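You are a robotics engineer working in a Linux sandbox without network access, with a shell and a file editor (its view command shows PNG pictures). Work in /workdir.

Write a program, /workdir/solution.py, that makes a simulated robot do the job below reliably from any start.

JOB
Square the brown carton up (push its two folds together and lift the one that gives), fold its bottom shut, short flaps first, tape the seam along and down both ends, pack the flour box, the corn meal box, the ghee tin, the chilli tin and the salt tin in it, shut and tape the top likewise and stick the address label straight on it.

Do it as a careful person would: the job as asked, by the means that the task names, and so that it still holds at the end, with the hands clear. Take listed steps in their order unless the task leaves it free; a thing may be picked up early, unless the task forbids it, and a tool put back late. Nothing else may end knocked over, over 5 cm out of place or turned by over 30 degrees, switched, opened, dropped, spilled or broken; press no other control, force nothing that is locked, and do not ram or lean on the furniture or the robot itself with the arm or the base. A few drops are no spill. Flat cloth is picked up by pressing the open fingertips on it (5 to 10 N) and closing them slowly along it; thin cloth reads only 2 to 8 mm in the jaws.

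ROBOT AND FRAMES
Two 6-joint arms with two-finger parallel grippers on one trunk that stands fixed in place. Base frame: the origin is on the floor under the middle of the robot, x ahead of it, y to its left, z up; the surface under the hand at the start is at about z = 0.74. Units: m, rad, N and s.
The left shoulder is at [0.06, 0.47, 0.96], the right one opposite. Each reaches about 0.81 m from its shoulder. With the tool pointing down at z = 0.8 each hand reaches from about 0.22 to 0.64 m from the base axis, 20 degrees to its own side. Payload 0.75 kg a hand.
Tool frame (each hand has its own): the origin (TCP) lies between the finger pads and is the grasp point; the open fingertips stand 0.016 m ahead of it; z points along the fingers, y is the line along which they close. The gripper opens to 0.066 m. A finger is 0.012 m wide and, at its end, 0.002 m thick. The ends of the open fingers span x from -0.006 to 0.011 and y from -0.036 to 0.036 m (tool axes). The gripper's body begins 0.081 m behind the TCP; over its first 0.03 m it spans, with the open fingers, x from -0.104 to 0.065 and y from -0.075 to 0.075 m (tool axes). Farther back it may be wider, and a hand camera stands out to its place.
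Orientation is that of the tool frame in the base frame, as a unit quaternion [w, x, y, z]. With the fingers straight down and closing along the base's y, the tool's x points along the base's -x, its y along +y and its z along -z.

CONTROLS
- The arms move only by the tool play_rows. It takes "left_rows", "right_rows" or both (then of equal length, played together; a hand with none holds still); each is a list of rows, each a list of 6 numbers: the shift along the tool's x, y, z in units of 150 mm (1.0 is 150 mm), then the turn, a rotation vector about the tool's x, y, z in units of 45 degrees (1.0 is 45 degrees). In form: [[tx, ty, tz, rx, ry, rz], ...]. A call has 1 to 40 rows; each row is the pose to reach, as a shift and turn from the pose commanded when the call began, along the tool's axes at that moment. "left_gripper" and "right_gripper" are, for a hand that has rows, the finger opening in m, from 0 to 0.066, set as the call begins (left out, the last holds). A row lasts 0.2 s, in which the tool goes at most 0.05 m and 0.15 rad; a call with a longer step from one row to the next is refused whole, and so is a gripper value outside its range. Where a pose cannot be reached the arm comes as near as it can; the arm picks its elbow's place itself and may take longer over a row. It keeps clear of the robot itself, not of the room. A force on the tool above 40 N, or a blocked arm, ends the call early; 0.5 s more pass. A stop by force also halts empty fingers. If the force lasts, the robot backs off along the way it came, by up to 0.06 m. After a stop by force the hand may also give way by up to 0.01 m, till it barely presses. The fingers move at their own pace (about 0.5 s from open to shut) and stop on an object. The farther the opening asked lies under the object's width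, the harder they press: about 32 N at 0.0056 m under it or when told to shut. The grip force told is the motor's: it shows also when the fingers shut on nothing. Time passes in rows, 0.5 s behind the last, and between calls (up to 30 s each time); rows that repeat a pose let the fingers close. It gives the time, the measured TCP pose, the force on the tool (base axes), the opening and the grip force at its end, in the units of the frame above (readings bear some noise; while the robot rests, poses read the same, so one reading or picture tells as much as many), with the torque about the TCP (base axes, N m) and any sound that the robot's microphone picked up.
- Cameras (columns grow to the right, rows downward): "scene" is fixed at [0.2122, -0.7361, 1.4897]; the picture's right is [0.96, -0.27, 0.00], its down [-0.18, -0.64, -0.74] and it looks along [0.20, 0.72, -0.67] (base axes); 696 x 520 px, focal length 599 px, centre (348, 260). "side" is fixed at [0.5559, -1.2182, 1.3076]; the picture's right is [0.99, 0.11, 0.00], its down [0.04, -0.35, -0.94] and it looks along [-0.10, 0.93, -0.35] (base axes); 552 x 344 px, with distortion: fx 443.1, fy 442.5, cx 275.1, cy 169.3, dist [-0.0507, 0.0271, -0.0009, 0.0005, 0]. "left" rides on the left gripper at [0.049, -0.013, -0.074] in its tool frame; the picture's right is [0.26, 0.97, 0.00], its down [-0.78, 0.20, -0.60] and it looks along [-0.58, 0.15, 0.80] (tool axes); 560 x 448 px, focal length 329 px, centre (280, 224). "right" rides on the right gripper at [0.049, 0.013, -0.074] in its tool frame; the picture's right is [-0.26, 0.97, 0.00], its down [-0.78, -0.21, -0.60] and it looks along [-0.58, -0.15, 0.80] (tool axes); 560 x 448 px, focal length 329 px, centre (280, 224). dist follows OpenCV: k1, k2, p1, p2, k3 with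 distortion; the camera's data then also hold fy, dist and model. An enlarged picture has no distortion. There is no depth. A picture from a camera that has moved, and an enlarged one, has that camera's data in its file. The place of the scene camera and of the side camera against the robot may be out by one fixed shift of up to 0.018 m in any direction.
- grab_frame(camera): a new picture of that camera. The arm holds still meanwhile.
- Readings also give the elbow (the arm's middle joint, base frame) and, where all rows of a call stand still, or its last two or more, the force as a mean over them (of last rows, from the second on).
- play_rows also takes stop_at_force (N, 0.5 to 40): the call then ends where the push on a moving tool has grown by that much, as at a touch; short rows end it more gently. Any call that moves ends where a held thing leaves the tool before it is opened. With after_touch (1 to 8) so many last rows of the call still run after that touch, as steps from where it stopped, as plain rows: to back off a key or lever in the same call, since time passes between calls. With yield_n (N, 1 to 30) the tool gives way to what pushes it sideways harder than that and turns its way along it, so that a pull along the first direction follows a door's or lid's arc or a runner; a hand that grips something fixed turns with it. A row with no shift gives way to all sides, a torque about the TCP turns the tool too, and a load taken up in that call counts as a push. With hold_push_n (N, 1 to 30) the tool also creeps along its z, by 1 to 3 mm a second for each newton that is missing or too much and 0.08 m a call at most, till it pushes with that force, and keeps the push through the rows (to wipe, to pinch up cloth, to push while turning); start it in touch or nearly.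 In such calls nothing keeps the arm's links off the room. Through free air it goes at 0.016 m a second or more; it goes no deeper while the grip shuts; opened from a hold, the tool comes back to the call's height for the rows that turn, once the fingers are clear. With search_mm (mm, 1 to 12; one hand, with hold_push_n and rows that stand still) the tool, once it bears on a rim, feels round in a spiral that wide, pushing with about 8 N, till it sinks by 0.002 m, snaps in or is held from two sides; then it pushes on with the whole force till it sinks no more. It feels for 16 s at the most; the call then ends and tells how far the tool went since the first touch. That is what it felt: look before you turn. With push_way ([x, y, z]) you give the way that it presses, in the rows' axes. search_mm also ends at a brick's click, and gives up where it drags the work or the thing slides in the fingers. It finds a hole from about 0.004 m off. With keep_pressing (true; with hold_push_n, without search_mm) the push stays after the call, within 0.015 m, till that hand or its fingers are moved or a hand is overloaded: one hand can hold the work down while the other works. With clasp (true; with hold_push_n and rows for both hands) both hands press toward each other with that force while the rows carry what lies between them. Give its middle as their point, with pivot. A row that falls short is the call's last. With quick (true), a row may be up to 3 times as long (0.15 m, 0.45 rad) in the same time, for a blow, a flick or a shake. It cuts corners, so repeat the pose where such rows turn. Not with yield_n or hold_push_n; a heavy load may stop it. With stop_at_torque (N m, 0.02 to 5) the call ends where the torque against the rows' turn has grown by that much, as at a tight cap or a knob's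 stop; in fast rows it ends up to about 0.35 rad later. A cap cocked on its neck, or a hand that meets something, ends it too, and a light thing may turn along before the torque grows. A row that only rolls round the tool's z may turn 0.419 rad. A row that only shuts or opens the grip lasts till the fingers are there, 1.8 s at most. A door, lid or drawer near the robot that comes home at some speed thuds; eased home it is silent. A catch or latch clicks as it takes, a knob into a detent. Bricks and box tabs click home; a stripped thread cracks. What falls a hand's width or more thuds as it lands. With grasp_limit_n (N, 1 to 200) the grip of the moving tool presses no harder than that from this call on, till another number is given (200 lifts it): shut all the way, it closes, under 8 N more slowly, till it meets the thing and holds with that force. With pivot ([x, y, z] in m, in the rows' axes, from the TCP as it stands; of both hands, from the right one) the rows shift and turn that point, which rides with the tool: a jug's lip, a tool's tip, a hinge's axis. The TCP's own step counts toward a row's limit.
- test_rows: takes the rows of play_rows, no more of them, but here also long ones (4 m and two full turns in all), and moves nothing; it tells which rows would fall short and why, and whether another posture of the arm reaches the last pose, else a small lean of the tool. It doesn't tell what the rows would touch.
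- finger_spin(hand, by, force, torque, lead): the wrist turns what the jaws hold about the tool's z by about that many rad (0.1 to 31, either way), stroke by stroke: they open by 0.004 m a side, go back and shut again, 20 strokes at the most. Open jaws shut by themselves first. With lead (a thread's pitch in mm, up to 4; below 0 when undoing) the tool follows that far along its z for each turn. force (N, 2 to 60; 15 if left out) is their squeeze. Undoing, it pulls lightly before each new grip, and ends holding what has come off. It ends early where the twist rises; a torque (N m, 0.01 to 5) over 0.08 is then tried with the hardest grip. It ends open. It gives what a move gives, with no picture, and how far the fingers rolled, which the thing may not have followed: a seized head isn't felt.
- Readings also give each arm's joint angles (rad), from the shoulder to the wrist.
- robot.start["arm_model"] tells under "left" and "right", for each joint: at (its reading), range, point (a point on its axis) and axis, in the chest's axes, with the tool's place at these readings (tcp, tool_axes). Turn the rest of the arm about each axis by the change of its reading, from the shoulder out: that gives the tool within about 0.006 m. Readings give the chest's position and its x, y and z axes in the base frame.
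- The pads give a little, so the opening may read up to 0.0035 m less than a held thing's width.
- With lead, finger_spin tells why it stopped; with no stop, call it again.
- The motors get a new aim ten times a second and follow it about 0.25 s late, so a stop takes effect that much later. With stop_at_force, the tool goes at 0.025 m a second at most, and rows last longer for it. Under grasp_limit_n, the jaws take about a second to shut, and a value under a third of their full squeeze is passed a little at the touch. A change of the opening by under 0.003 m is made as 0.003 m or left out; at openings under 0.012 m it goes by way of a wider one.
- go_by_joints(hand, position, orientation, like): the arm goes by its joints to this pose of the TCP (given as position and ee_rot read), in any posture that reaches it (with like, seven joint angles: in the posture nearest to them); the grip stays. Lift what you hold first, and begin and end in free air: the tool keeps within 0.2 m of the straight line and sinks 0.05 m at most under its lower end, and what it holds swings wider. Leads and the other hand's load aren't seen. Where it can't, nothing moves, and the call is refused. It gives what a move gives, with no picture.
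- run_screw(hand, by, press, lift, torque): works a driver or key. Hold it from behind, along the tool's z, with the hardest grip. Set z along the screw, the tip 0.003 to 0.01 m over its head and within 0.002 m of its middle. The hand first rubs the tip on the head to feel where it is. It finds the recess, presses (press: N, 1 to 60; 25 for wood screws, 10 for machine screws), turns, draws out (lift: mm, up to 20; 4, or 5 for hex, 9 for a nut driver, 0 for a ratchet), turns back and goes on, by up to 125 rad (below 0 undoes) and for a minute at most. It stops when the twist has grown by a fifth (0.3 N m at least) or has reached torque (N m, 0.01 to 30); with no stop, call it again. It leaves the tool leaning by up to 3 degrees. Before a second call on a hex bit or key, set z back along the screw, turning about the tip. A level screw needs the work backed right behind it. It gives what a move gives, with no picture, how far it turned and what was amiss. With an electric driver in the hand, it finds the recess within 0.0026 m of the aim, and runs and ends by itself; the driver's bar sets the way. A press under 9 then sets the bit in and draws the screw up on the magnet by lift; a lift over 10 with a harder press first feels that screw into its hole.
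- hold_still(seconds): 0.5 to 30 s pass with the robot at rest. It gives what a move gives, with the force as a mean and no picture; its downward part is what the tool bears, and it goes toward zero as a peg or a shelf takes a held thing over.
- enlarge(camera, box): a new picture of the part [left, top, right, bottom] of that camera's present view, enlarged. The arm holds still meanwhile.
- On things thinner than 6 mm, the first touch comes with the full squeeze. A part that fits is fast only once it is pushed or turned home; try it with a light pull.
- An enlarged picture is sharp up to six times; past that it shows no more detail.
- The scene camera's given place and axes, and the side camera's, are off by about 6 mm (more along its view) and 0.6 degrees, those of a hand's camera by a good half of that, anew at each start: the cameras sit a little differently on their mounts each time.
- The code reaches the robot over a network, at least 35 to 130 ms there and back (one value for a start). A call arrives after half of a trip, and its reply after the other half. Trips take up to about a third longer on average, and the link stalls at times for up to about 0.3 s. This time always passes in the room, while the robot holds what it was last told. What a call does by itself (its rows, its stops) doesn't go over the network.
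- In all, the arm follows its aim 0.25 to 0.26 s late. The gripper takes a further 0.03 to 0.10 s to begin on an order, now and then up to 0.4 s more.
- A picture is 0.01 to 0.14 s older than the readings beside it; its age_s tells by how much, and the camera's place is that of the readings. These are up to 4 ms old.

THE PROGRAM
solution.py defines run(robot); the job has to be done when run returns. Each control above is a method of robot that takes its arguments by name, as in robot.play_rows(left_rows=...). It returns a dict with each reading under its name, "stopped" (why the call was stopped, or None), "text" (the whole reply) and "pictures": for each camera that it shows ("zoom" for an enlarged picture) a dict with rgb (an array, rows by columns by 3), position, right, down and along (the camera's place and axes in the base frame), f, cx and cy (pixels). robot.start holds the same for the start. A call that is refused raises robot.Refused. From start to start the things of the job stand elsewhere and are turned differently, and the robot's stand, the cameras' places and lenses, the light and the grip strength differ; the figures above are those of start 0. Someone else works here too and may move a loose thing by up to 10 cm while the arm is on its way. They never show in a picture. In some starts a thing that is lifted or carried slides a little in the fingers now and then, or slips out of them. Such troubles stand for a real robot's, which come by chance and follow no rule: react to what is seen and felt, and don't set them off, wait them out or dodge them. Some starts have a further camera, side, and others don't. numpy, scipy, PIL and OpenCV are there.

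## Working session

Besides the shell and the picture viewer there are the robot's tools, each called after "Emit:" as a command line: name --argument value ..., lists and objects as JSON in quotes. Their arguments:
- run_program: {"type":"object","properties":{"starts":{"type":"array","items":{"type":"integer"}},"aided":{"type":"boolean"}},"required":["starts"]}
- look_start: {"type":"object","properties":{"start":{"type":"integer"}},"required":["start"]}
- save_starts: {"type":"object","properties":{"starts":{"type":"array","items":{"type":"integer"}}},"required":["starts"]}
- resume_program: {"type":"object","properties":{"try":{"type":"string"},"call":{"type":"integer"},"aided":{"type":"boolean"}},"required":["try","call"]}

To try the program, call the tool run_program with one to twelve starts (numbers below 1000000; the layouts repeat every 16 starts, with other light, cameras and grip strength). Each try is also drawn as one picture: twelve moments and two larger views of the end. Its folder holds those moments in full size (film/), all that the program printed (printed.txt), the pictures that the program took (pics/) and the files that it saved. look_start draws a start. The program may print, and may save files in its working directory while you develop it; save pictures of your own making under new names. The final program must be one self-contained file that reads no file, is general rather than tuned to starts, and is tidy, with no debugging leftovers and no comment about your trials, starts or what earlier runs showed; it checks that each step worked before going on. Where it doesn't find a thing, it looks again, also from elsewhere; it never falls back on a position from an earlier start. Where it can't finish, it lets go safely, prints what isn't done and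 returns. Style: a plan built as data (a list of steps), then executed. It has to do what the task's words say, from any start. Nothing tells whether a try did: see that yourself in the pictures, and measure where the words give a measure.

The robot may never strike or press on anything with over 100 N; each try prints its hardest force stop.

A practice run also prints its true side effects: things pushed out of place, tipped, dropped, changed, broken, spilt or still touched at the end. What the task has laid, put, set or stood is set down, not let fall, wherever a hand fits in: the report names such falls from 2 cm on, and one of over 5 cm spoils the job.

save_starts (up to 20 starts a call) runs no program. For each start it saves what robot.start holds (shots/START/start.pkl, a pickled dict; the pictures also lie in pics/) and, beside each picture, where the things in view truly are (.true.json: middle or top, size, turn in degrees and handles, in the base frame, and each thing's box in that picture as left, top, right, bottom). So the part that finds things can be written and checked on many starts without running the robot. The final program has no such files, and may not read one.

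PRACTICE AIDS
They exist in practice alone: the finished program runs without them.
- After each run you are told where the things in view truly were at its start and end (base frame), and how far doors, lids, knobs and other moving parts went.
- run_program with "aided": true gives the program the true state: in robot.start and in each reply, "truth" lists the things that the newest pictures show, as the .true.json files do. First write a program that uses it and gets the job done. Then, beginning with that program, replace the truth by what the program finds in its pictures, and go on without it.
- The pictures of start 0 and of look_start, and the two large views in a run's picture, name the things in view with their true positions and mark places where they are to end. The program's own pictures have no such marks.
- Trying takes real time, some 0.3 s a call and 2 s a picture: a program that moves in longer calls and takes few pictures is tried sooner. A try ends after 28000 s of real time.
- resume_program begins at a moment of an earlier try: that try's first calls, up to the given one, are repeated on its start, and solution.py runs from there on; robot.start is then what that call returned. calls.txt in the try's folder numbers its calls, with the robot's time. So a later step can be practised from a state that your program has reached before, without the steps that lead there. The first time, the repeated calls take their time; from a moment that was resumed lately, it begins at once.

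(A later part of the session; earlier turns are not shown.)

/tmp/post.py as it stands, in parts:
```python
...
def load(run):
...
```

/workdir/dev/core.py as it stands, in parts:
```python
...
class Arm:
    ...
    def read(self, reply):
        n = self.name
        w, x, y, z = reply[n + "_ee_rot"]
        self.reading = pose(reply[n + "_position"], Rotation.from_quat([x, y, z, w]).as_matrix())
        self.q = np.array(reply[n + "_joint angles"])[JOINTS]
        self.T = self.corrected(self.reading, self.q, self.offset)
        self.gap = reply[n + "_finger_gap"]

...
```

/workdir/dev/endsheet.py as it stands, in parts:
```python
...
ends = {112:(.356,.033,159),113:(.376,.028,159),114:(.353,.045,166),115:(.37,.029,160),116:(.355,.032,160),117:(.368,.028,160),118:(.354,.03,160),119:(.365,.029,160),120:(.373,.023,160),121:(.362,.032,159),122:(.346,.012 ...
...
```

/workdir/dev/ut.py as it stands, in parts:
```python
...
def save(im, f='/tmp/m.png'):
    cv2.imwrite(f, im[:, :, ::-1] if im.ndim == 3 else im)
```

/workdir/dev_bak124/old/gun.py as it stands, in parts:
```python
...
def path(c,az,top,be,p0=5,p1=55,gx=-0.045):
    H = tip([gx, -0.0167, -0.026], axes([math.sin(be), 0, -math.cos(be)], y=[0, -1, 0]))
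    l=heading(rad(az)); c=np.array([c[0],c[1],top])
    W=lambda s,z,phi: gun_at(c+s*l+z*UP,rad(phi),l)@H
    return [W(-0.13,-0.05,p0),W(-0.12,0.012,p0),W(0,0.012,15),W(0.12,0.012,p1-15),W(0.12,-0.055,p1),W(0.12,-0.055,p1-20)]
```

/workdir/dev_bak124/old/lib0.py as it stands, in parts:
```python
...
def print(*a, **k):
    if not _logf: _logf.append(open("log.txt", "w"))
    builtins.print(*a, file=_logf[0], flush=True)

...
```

View /workdir/check/bottom126.png

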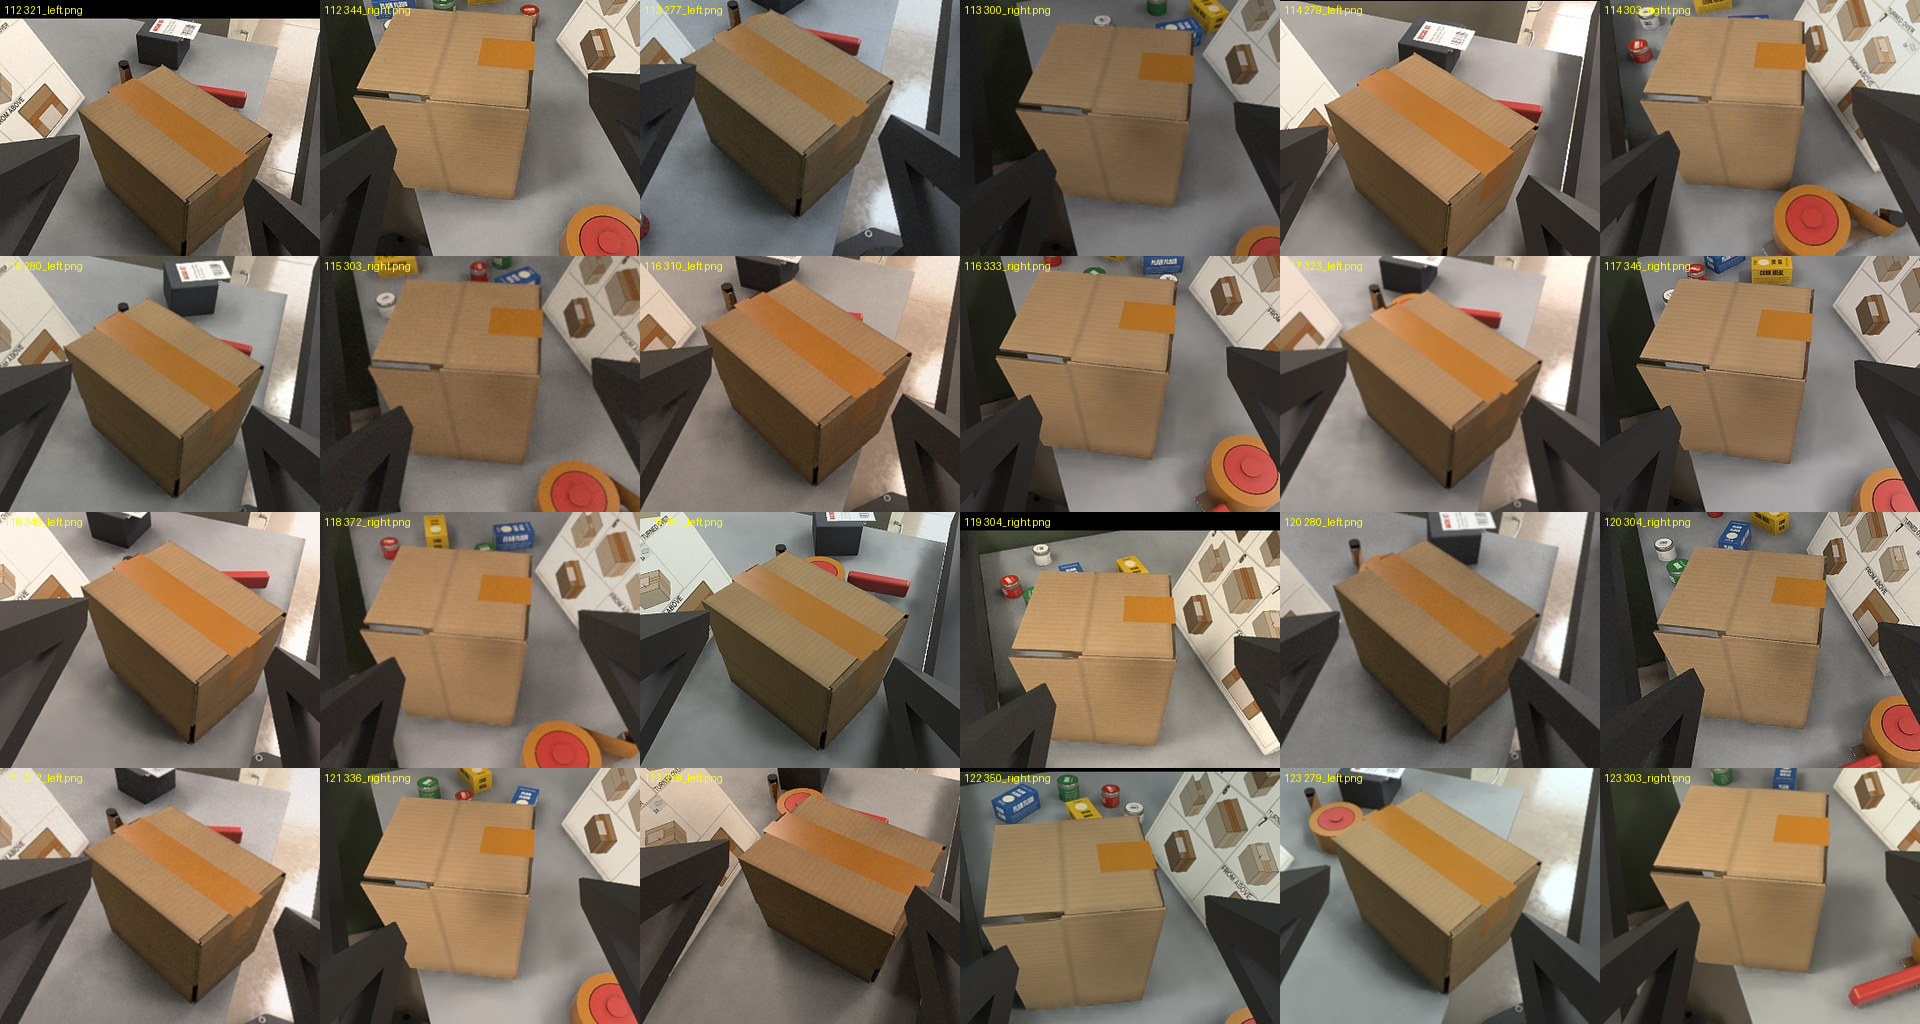

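View /workdir/check/packed126.png

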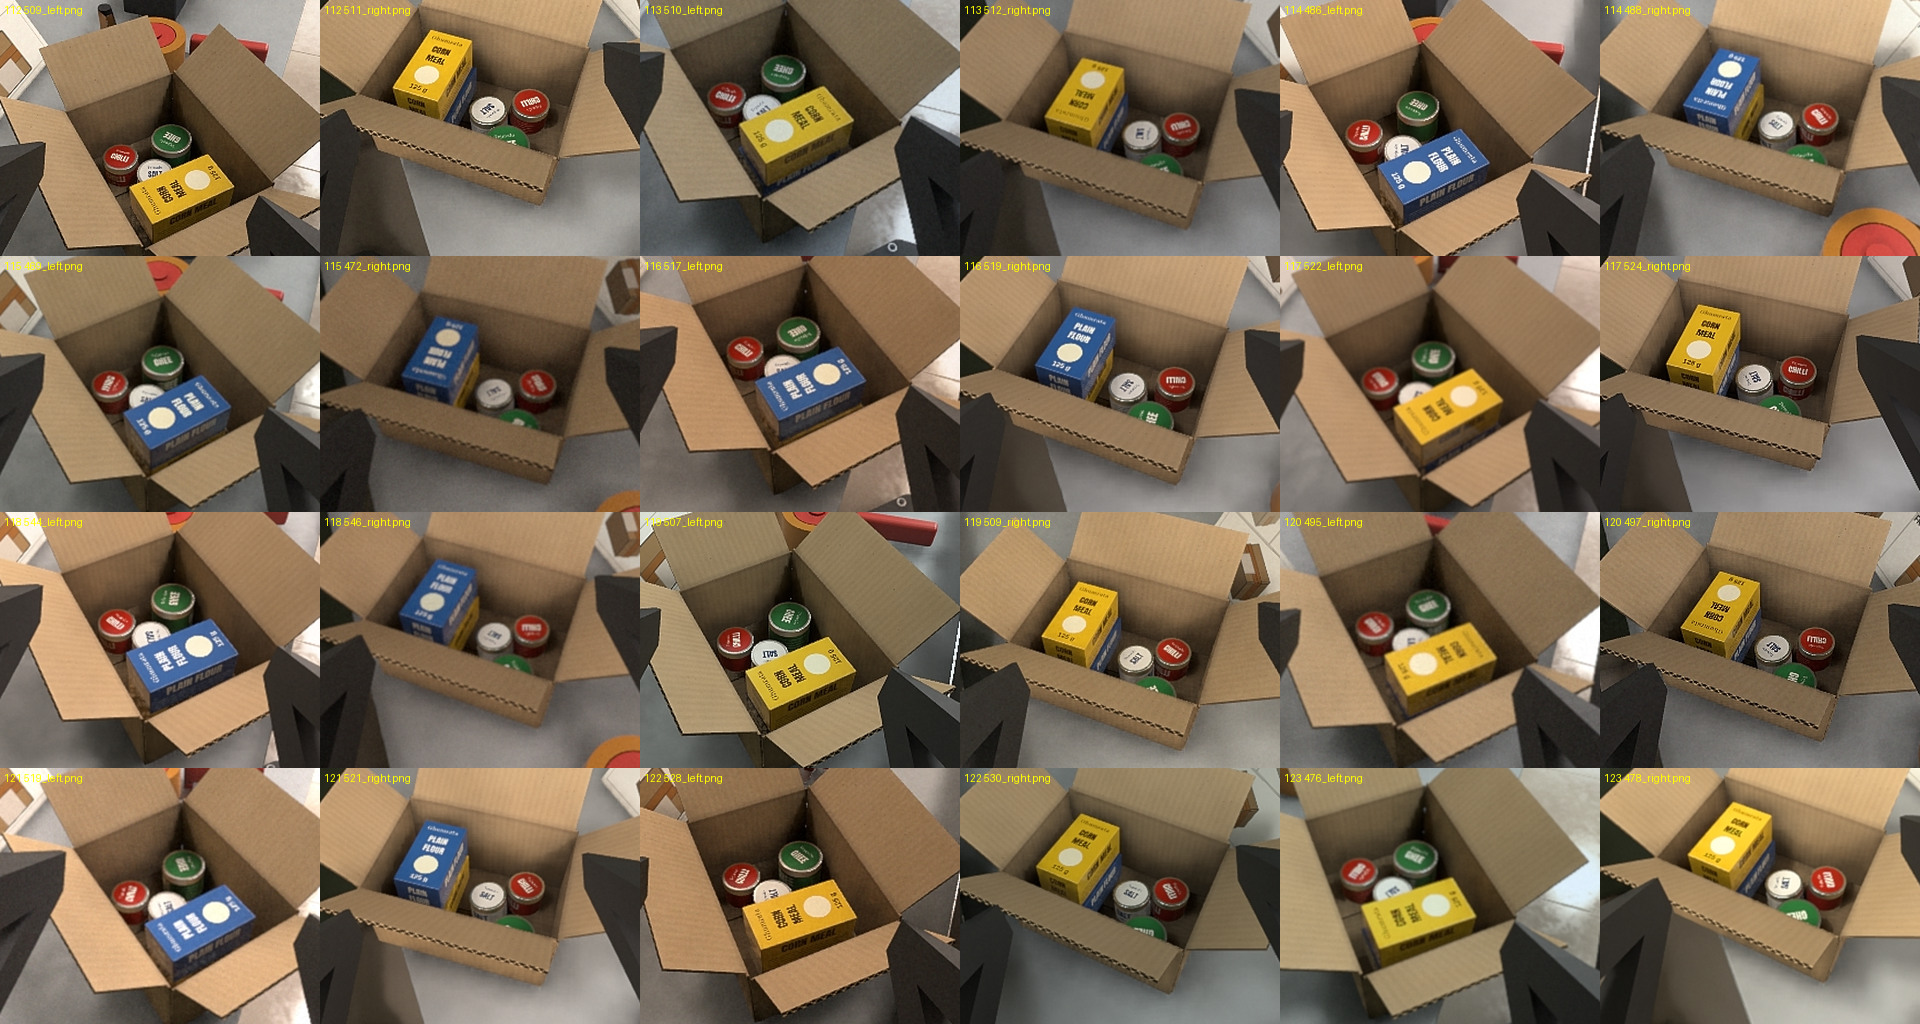

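```bash
cd /workdir; cat > dev/farend.py <<'E'
import glob, json, sys, numpy as np
sys.path.insert(0,'dev')
from endsheet import crop, ends
from PIL import Image, ImageDraw
for s in (113,116,121,123):
    x,y,a = ends[s]; n = -np.array([np.cos(np.radians(a)),np.sin(np.radians(a)),0]); p = np.array([x,y,0.82])+0.108*n
    for f in sorted(glob.glob(f'runs/126_start{s}/pics/*.png'))[-12:]:
        c = json.load(open(f[:-4]+'.json')); d = p-c['position']; z = d@c['along']
        u = c['cx']+c['f']*(d@c['right'])/z, c['cy']+c['f']*(d@c['down'])/z
        facing = -(d@n)/np.linalg.norm(d)
        if facing>-0.05: print(s,f.split('/')[-1],round(facing,2),np.round(u),round(z,2))
    for cam in ('scene','side'):
        for f in glob.glob(f'runs/126_start{s}/pics/000_{cam}.json'):
            c=json.load(open(f)); d=p-c['position']; print(s,cam,round(-(d@n)/np.linalg.norm(d),2))
    print(s, open(f'runs/126_start{s}/calls.txt').read().strip().split('\n')[-1])
sheet = Image.new('RGB',(1280,800))
for i,s in enumerate((113,116,121,123)):
    sheet.paste(Image.open(sorted(glob.glob(f'runs/126_start{s}/film/*.png'))[-1]).convert('RGB'),((i%2)*640,(i//2)*400))
sheet.save('check/four126.png')
E
python3 dev/farend.py
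```

```text
113 709_right.png 0.24 [-223.  178.] 0.28
113 712_right.png 0.05 [528. 613.] 0.25
113 scene -0.59
113 side 0.0
113 688 1355.9 s play_rows
116 757_right.png 0.35 [-121.  227.] 0.3
116 761_right.png 0.19 [472. 504.] 0.29
116 scene -0.12
116 side -0.12
116 735 1508.5 s play_rows
121 718_right.png 0.44 [-269.  287.] 0.26
121 721_right.png 0.29 [772. 873.] 0.15
121 scene 0.01
121 side 0.78
121 697 1395.2 s play_rows
123 704_right.png 0.37 [-138.  244.] 0.29
123 708_right.png 0.22 [449. 501.] 0.3
123 scene -0.4
123 side 0.77
123 685 1429.7 s play_rows
```

```bash
cd /workdir; cmp solution.py dev/final_v2.py && echo same; wc -l solution.py; cat dev/probe.py; ls runs | tail -15; for s in 113 116 121 123; do echo == $s; wc -l runs/126_start$s/calls.txt; tail -3 runs/126_start$s/calls.txt | cut -c1-200; done
```

```text
same
2204 solution.py
import numpy as np
def run(robot):
    s = robot.start
    print("clock", s["clock"], [(h, s[h + "_finger_gap"], s[h + "_gripper_force"], s[h + "_position"], s[h + "_contact_force"]) for h in ("left", "right")])
    robot.grab_frame(camera="left"); robot.grab_frame(camera="right")
    r = robot.grab_frame(camera="scene")
    for t in r.get("truth") or []:
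        if "carton" in t["name"] and ("flap" in t["name"] or t["name"] == "brown carton"):
            print(t["name"][13:], t["centre"], t.get("yaw"), t.get("tilt"), t.get("now"))
125_start4
125_start5
125_start8
126_start112
126_start113
126_start114
126_start115
126_start116
126_start117
126_start118
126_start119
126_start120
126_start121
126_start122
126_start123
== 113
688 runs/126_start113/calls.txt
686 1348.2 s grab_frame
687 1352.1 s play_rows
688 1355.9 s play_rows
== 116
735 runs/126_start116/calls.txt
733 1500.7 s grab_frame
734 1504.7 s play_rows
735 1508.5 s play_rows
== 121
697 runs/126_start121/calls.txt
695 1387.5 s grab_frame
696 1391.4 s play_rows
697 1395.2 s play_rows
== 123
685 runs/126_start123/calls.txt
683 1421.8 s grab_frame
684 1425.9 s play_rows
685 1429.7 s play_rows
```

```bash
cd /workdir; sed -n 1,330p solution.py
```

```text
"""Make up a flat carton, pack it, tape it and label it, with two arms and their hand cameras.

PLAN, at the end of this file, lists the steps, each with the check that has to hold before the next one begins.
"""

import collections
import contextlib
import copy
import itertools
import math

import cv2
import numpy as np
from scipy.ndimage import map_coordinates
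from scipy.spatial.transform import Rotation

rad = math.radians
X, Y, UP = np.eye(3)
TABLE = 0.74
TIP = 0.016


class Trouble(Exception):
    """A step did not work and cannot be mended."""


class Snag(Trouble):
    """A hand or the tape gun did not run as it should; it can be tried again."""


# ---------------------------------------------------------------- geometry

def unit(v):
    v = np.asarray(v, float)
    return v / np.linalg.norm(v)


def heading(angle):
    return np.array([math.cos(angle), math.sin(angle), 0.0])


def wrap(angle, period=2 * math.pi):
    return (angle + period / 2) % period - period / 2


def rotm(axis, angle):
    x, y, z = unit(axis)
    K = np.array([[0, -z, y], [z, 0, -x], [-y, x, 0]])
    return np.eye(3) + math.sin(angle) * K + (1 - math.cos(angle)) * K @ K


def rotvec(R):
    return Rotation.from_matrix(R).as_rotvec()


def pose(p, R=None):
    T = np.eye(4)
    T[:3, 3] = p
    if R is not None:
        T[:3, :3] = R
    return T


def level(p, yaw):
    return pose(p, rotm(UP, yaw))


def inv(T):
    return pose(-T[:3, :3].T @ T[:3, 3], T[:3, :3].T)


def at(T, p):
    return np.asarray(p, float) @ T[:3, :3].T + T[:3, 3]


def axes(z, y=None, x=None):
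    """The rotation with this z axis whose y (or x) axis lies nearest to the one given."""
    z = unit(z)
    if y is not None:
        y = unit(np.asarray(y, float) - z * np.dot(y, z))
        return np.column_stack([np.cross(y, z), y, z])
    x = unit(np.asarray(x, float) - z * np.dot(x, z))
    return np.column_stack([x, np.cross(z, x), z])


def slant(degrees, toward):
    """The direction that leans so far from straight down toward a level one."""
    return -UP * math.cos(rad(degrees)) + np.asarray(toward) * math.sin(rad(degrees))


def tip(p, R):
    """The tool pose whose fingertips stand at p."""
    return pose(np.asarray(p, float) - TIP * R[:, 2], R)


def shifted(T, d):
    return pose(T[:3, 3] + np.asarray(d, float), T[:3, :3])


def backed(T, d):
    return shifted(T, -d * T[:3, 2])


def swung(T, point, axis, angle):
    R = rotm(axis, angle)
    return pose(point + R @ (T[:3, 3] - point), R @ T[:3, :3])


def blend(A, B, s):
    turn = Rotation.from_rotvec(s * rotvec(A[:3, :3].T @ B[:3, :3])).as_matrix()
    return pose(A[:3, 3] + s * (B[:3, 3] - A[:3, 3]), A[:3, :3] @ turn)


def carried(T, A, B):
    """T, shifted and turned on the spot as much as it takes from A to B."""
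    return pose(T[:3, 3] + B[:3, 3] - A[:3, 3], B[:3, :3] @ A[:3, :3].T @ T[:3, :3])


def twist(v):
    return pose(v[3:], Rotation.from_rotvec(v[:3]).as_matrix())


def yaw_of(T):
    return math.atan2(T[1, 0], T[0, 0])


def apart(A, B):
    return np.linalg.norm(A[:3, 3] - B[:3, 3]), np.linalg.norm(rotvec(A[:3, :3].T @ B[:3, :3]))


def camera_pose(picture):
    return pose(picture["position"], np.column_stack([picture[k] for k in ("right", "down", "along")]))


# ---------------------------------------------------------------- the arms

REACH, FULL_REACH, ELBOW_ROOM = 0.585, 0.599, 0.05
JOINTS = [0, 1, 3, 4, 5, 6]
STIFFNESS = np.array([65.0, 300, 300, 30, 80, 13])
HAND = np.array([[0, 0.036, TIP], [0, -0.036, TIP], [0, 0.075, -0.078], [0, -0.075, -0.078], [0.066, 0, -0.075],
                 [-0.11, 0, -0.10], [-0.11, 0, -0.145], [0.04, 0, -0.2], [-0.04, 0, -0.2]])


class Arm:
    """One arm: its kinematics, its readings, where it is meant to be (aim) and what it was told (cmd)."""

    def __init__(self, name, start):
        model, chest = start["arm_model"][name], np.array(start["chest position"])
        self.name = name
        self.side = 1 if name == "left" else -1
        self.zero = np.array(model["at"])[JOINTS]
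        self.limits = np.array(model["range"])[JOINTS]
        self.points = np.array(model["point"])[JOINTS] + chest
        self.axes = np.array([unit(model["axis"][i]) for i in JOINTS])
        R = np.array(model["tool_axes"]).T
        self.home = pose(np.array(model["tcp"]) + chest, axes(R[:, 2], y=R[:, 1]))
        self.shoulder = self.points[1]
        self.wall = abs(self.shoulder[1]) + 0.15
        self.offset, self.lens = np.zeros(6), np.zeros(6)
        self.park = pose([0.33, 0.33 * self.side, 1.03], axes(-UP, y=Y))
        self.hold(None)
        self.read(start)
        self.rebase()
        self.mount = inv(self.reading) @ camera_pose(start["pictures"][name])

    def read(self, reply):
        n = self.name
        w, x, y, z = reply[n + "_ee_rot"]
        self.reading = pose(reply[n + "_position"], Rotation.from_quat([x, y, z, w]).as_matrix())
        self.q = np.array(reply[n + "_joint angles"])[JOINTS]
        self.T = self.corrected(self.reading, self.q, self.offset)
        self.gap = reply[n + "_finger_gap"]

    def corrected(self, T, q, offset):
        """Where the tool is when it reads T at the joint readings q, if these are out by offset."""
        return carried(T, self.fk(q - self.offset)[0], self.fk(q - self.offset + offset)[0])

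    def calibrate(self, offset, lens):
        """Take over by how much the joints' readings and the place of the hand's camera are out."""
        self.aim = carried(self.aim, self.fk(self.q_aim)[0], self.fk(self.q_aim - self.offset + offset)[0])
        self.offset, self.lens = offset, lens
        self.T = self.corrected(self.reading, self.q, offset)

    def hold(self, weight, middle=(0, 0, 0), contact=(0, 0, TIP)):
        """Note what the hand carries: its weight (N), its middle and the point that it pushes with (tool frame)."""
        self.burden, self.contact = (weight or 0.0, np.array(middle, float)), np.array(contact, float)

    def rebase(self):
        """Begin anew from where the arm is, as the robot does after a stop."""
        self.aim, self.cmd = self.T, self.reading
        self.q_aim = self.ik(self.T, self.q)[0]
        self.slack, self.push, self.trim = np.zeros(6), np.zeros(3), np.zeros(3)

    @property
    def tips(self):
        return at(self.T, [0, 0, TIP])

    @property
    def lag(self):
        """How far the fingertips are short of their aim."""
        return at(self.aim, [0, 0, TIP]) - self.tips

    def fk(self, q):
        R, t = np.eye(3), np.zeros(3)
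        points, lines = np.empty((6, 3)), np.empty((6, 3))
        for i in range(6):
            points[i], lines[i] = R @ self.points[i] + t, R @ self.axes[i]
            R = R @ rotm(self.axes[i], q[i] + self.offset[i] - self.zero[i])
            t = points[i] - R @ self.points[i]
        return pose(t, R) @ self.home, points, lines

    def ik(self, T, q, rounds=40):
        q = np.array(q, float)
        for _ in range(rounds):
            F, points, lines = self.fk(q)
            e = np.r_[T[:3, 3] - F[:3, 3], 0.2 * rotvec(T[:3, :3] @ F[:3, :3].T)]
            if np.linalg.norm(e) < 1e-4:
                break
            J = np.vstack([np.cross(lines, F[:3, 3] - points).T, 0.2 * lines.T])
            d = J.T @ np.linalg.solve(J @ J.T + 1e-4 * np.eye(6), e)
            q = np.clip(q + d * min(1, 0.4 / np.abs(d).max()), self.limits[:, 0], self.limits[:, 1])
        return q, np.linalg.norm(e)

    def postures(self, T):
        """The joint angles, elbow up, that reach T."""
        found = []
        for roll in (-2.2, -0.7, 0.7, 2.2):
            for bend in (-1.0, 1.0):
                for spin in (-1.6, 1.6):
                    q, miss = self.ik(T, [0.6, 0.3, 1.5, roll, bend, spin], 25)
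                    if miss < 3e-4 and all(np.abs(q - other).max() > 0.1 for other in found):
                        found.append(q)
        return found

    def room(self, q, poses):
        """How far (rad) the joints stay from their limits and from a stretched wrist along poses; -1 if out of reach."""
        least, T = 1.0, self.fk(q)[0]
        for goal in poses:
            d, a = apart(T, goal)
            n = max(1, math.ceil(max(d / 0.04, a / 0.15)))
            for i in range(n):
                nxt, miss = self.ik(blend(T, goal, (i + 1) / n), q, 12)
                if miss > 3e-4 or np.abs(nxt - q).max() > 0.7:
                    return -1.0
                q = nxt
                least = min(least, (q - self.limits[:, 0]).min(), (self.limits[:, 1] - q).min(), abs(q[4]))
            T = goal
        return least

    def route(self, q_goal):
        """Joint angles by which the wrist turns evenly to q_goal while no part of the hand sinks on the way."""
        ends = self.aim, self.fk(q_goal)[0]
        lowest = [at(T, HAND)[:, 2].min() for T in ends]
        n = math.ceil(max(apart(*ends)[0] / 0.035, np.abs(q_goal - self.q_aim).max() / 0.1, 1))
        way = []
        for s in np.arange(1, n) / n:
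            q = self.q_aim + s * (q_goal - self.q_aim)
            for _ in range(8):
                F, points, lines = self.fk(q)
                e = blend(*ends, s)[:3, 3] - F[:3, 3]
                e[2] = lowest[0] + s * (lowest[1] - lowest[0]) - at(F, HAND)[:, 2].min()
                e = self.drawn_in(shifted(F, e), 1.0)[:3, 3] - F[:3, 3]
                J = np.cross(lines[:3], F[:3, 3] - points[:3]).T
                q[:3] += np.clip(J.T @ np.linalg.solve(J @ J.T + 2e-3 * np.eye(3), e), -0.2, 0.2)
                q[2] = np.clip(q[2], 0.6, 2.8)
            way.append(q)
        return way + [q_goal]

    def span(self, T):
        """How far the wrist is from the shoulder with the tool at T."""
        return np.linalg.norm(at(T, [0, 0, -0.2]) - self.shoulder)

    def elbow_out(self, T):
        """How far the elbow, if it folds back, stands out to the left of the shoulder with the tool at T."""
        d = at(T, [0, 0, -0.2]) - self.shoulder
        rise = math.atan2(d[2], math.hypot(*d[:2])) + math.acos(min(np.linalg.norm(d) / 0.606, 1))
        return 0.306 * min(math.cos(rise), 0) * unit(d[:2])[1]

    def drawn_in(self, T, reach=FULL_REACH):
        """T, shifted level as far as it takes to bring the wrist within reach and to keep hand and elbow off the wall."""
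        T = shifted(T, min(self.wall - np.interp(T[2, 3], [0.82, 0.9], [0, 0.02]) - at(T, HAND)[:, 1].max(), 0) * Y)
        d = at(T, [0, 0, -0.2]) - self.shoulder
        out = unit(d * [1, 1, 0])
        while self.elbow_out(T) > ELBOW_ROOM:
            T = shifted(T, 0.002 * out)
        return shifted(T, min(math.sqrt(max(reach ** 2 - d[2] ** 2, 0)) - d @ out, 0) * out)

    def gaze(self, eye, target, down=-UP):
        """The tool pose that puts the hand's camera at eye, with target in its picture above the fingers."""
        return pose(eye, axes(np.asarray(target) - eye, y=down) @ rotm(X, -0.2)) @ inv(self.mount)

    def give(self, way):
        """How far (m) the fingertips yield along way for each newton along it."""
        F, points, lines = self.fk(self.q_aim)
        return float(((np.cross(lines, at(F, self.contact) - points) @ way) ** 2 / STIFFNESS).sum())

    def advance(self, T, push):
        """Aim at T with this push at the fingertips; returns the pose to command, which leads by the joints' give."""
        q, _ = self.ik(shifted(T, self.trim), self.q_aim)
        F, points, lines = self.fk(q)
        lever = np.cross(lines[1], points[4] - points[1])[2]
        low = np.array([-0.003, min(0.068 * lever, -0.008), -0.016, -0.003, -0.004, -0.004])
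        high = np.array([0.003, 0.010 * lever, 0.0, 0.003, 0.004, 0.004])
        give = np.cross(lines, at(F, self.contact) - points) / STIFFNESS[:, None]
        sag = np.cross(lines, at(F, self.burden[1]) - points)[:, 2] * self.burden[0] / STIFFNESS
        self.slack = np.clip(self.slack + 3 * (q - self.q_aim) + 4 * give @ (push - self.push), low, high)
        self.aim, self.q_aim, self.push = T, q, push
        return carried(shifted(T, self.trim), F, self.fk(q - self.offset + self.slack + sag + give @ push)[0])


class Bot:
    """Moves both arms through absolute poses."""

    def __init__(self, robot):
        self.robot = robot
        self.last, self.sounds = robot.start, ""
        self.L, self.R = Arm("left", robot.start), Arm("right", robot.start)
        self.arms = (self.L, self.R)

    def took(self, reply):
        self.last = reply
        self.sounds += str(reply.get("heard") or "") + " "
        for arm in self.arms:
            arm.read(reply)
        return reply

    def listen(self):
        """What has been heard since the last time."""
        sounds, self.sounds = self.sounds, ""
        return sounds
```

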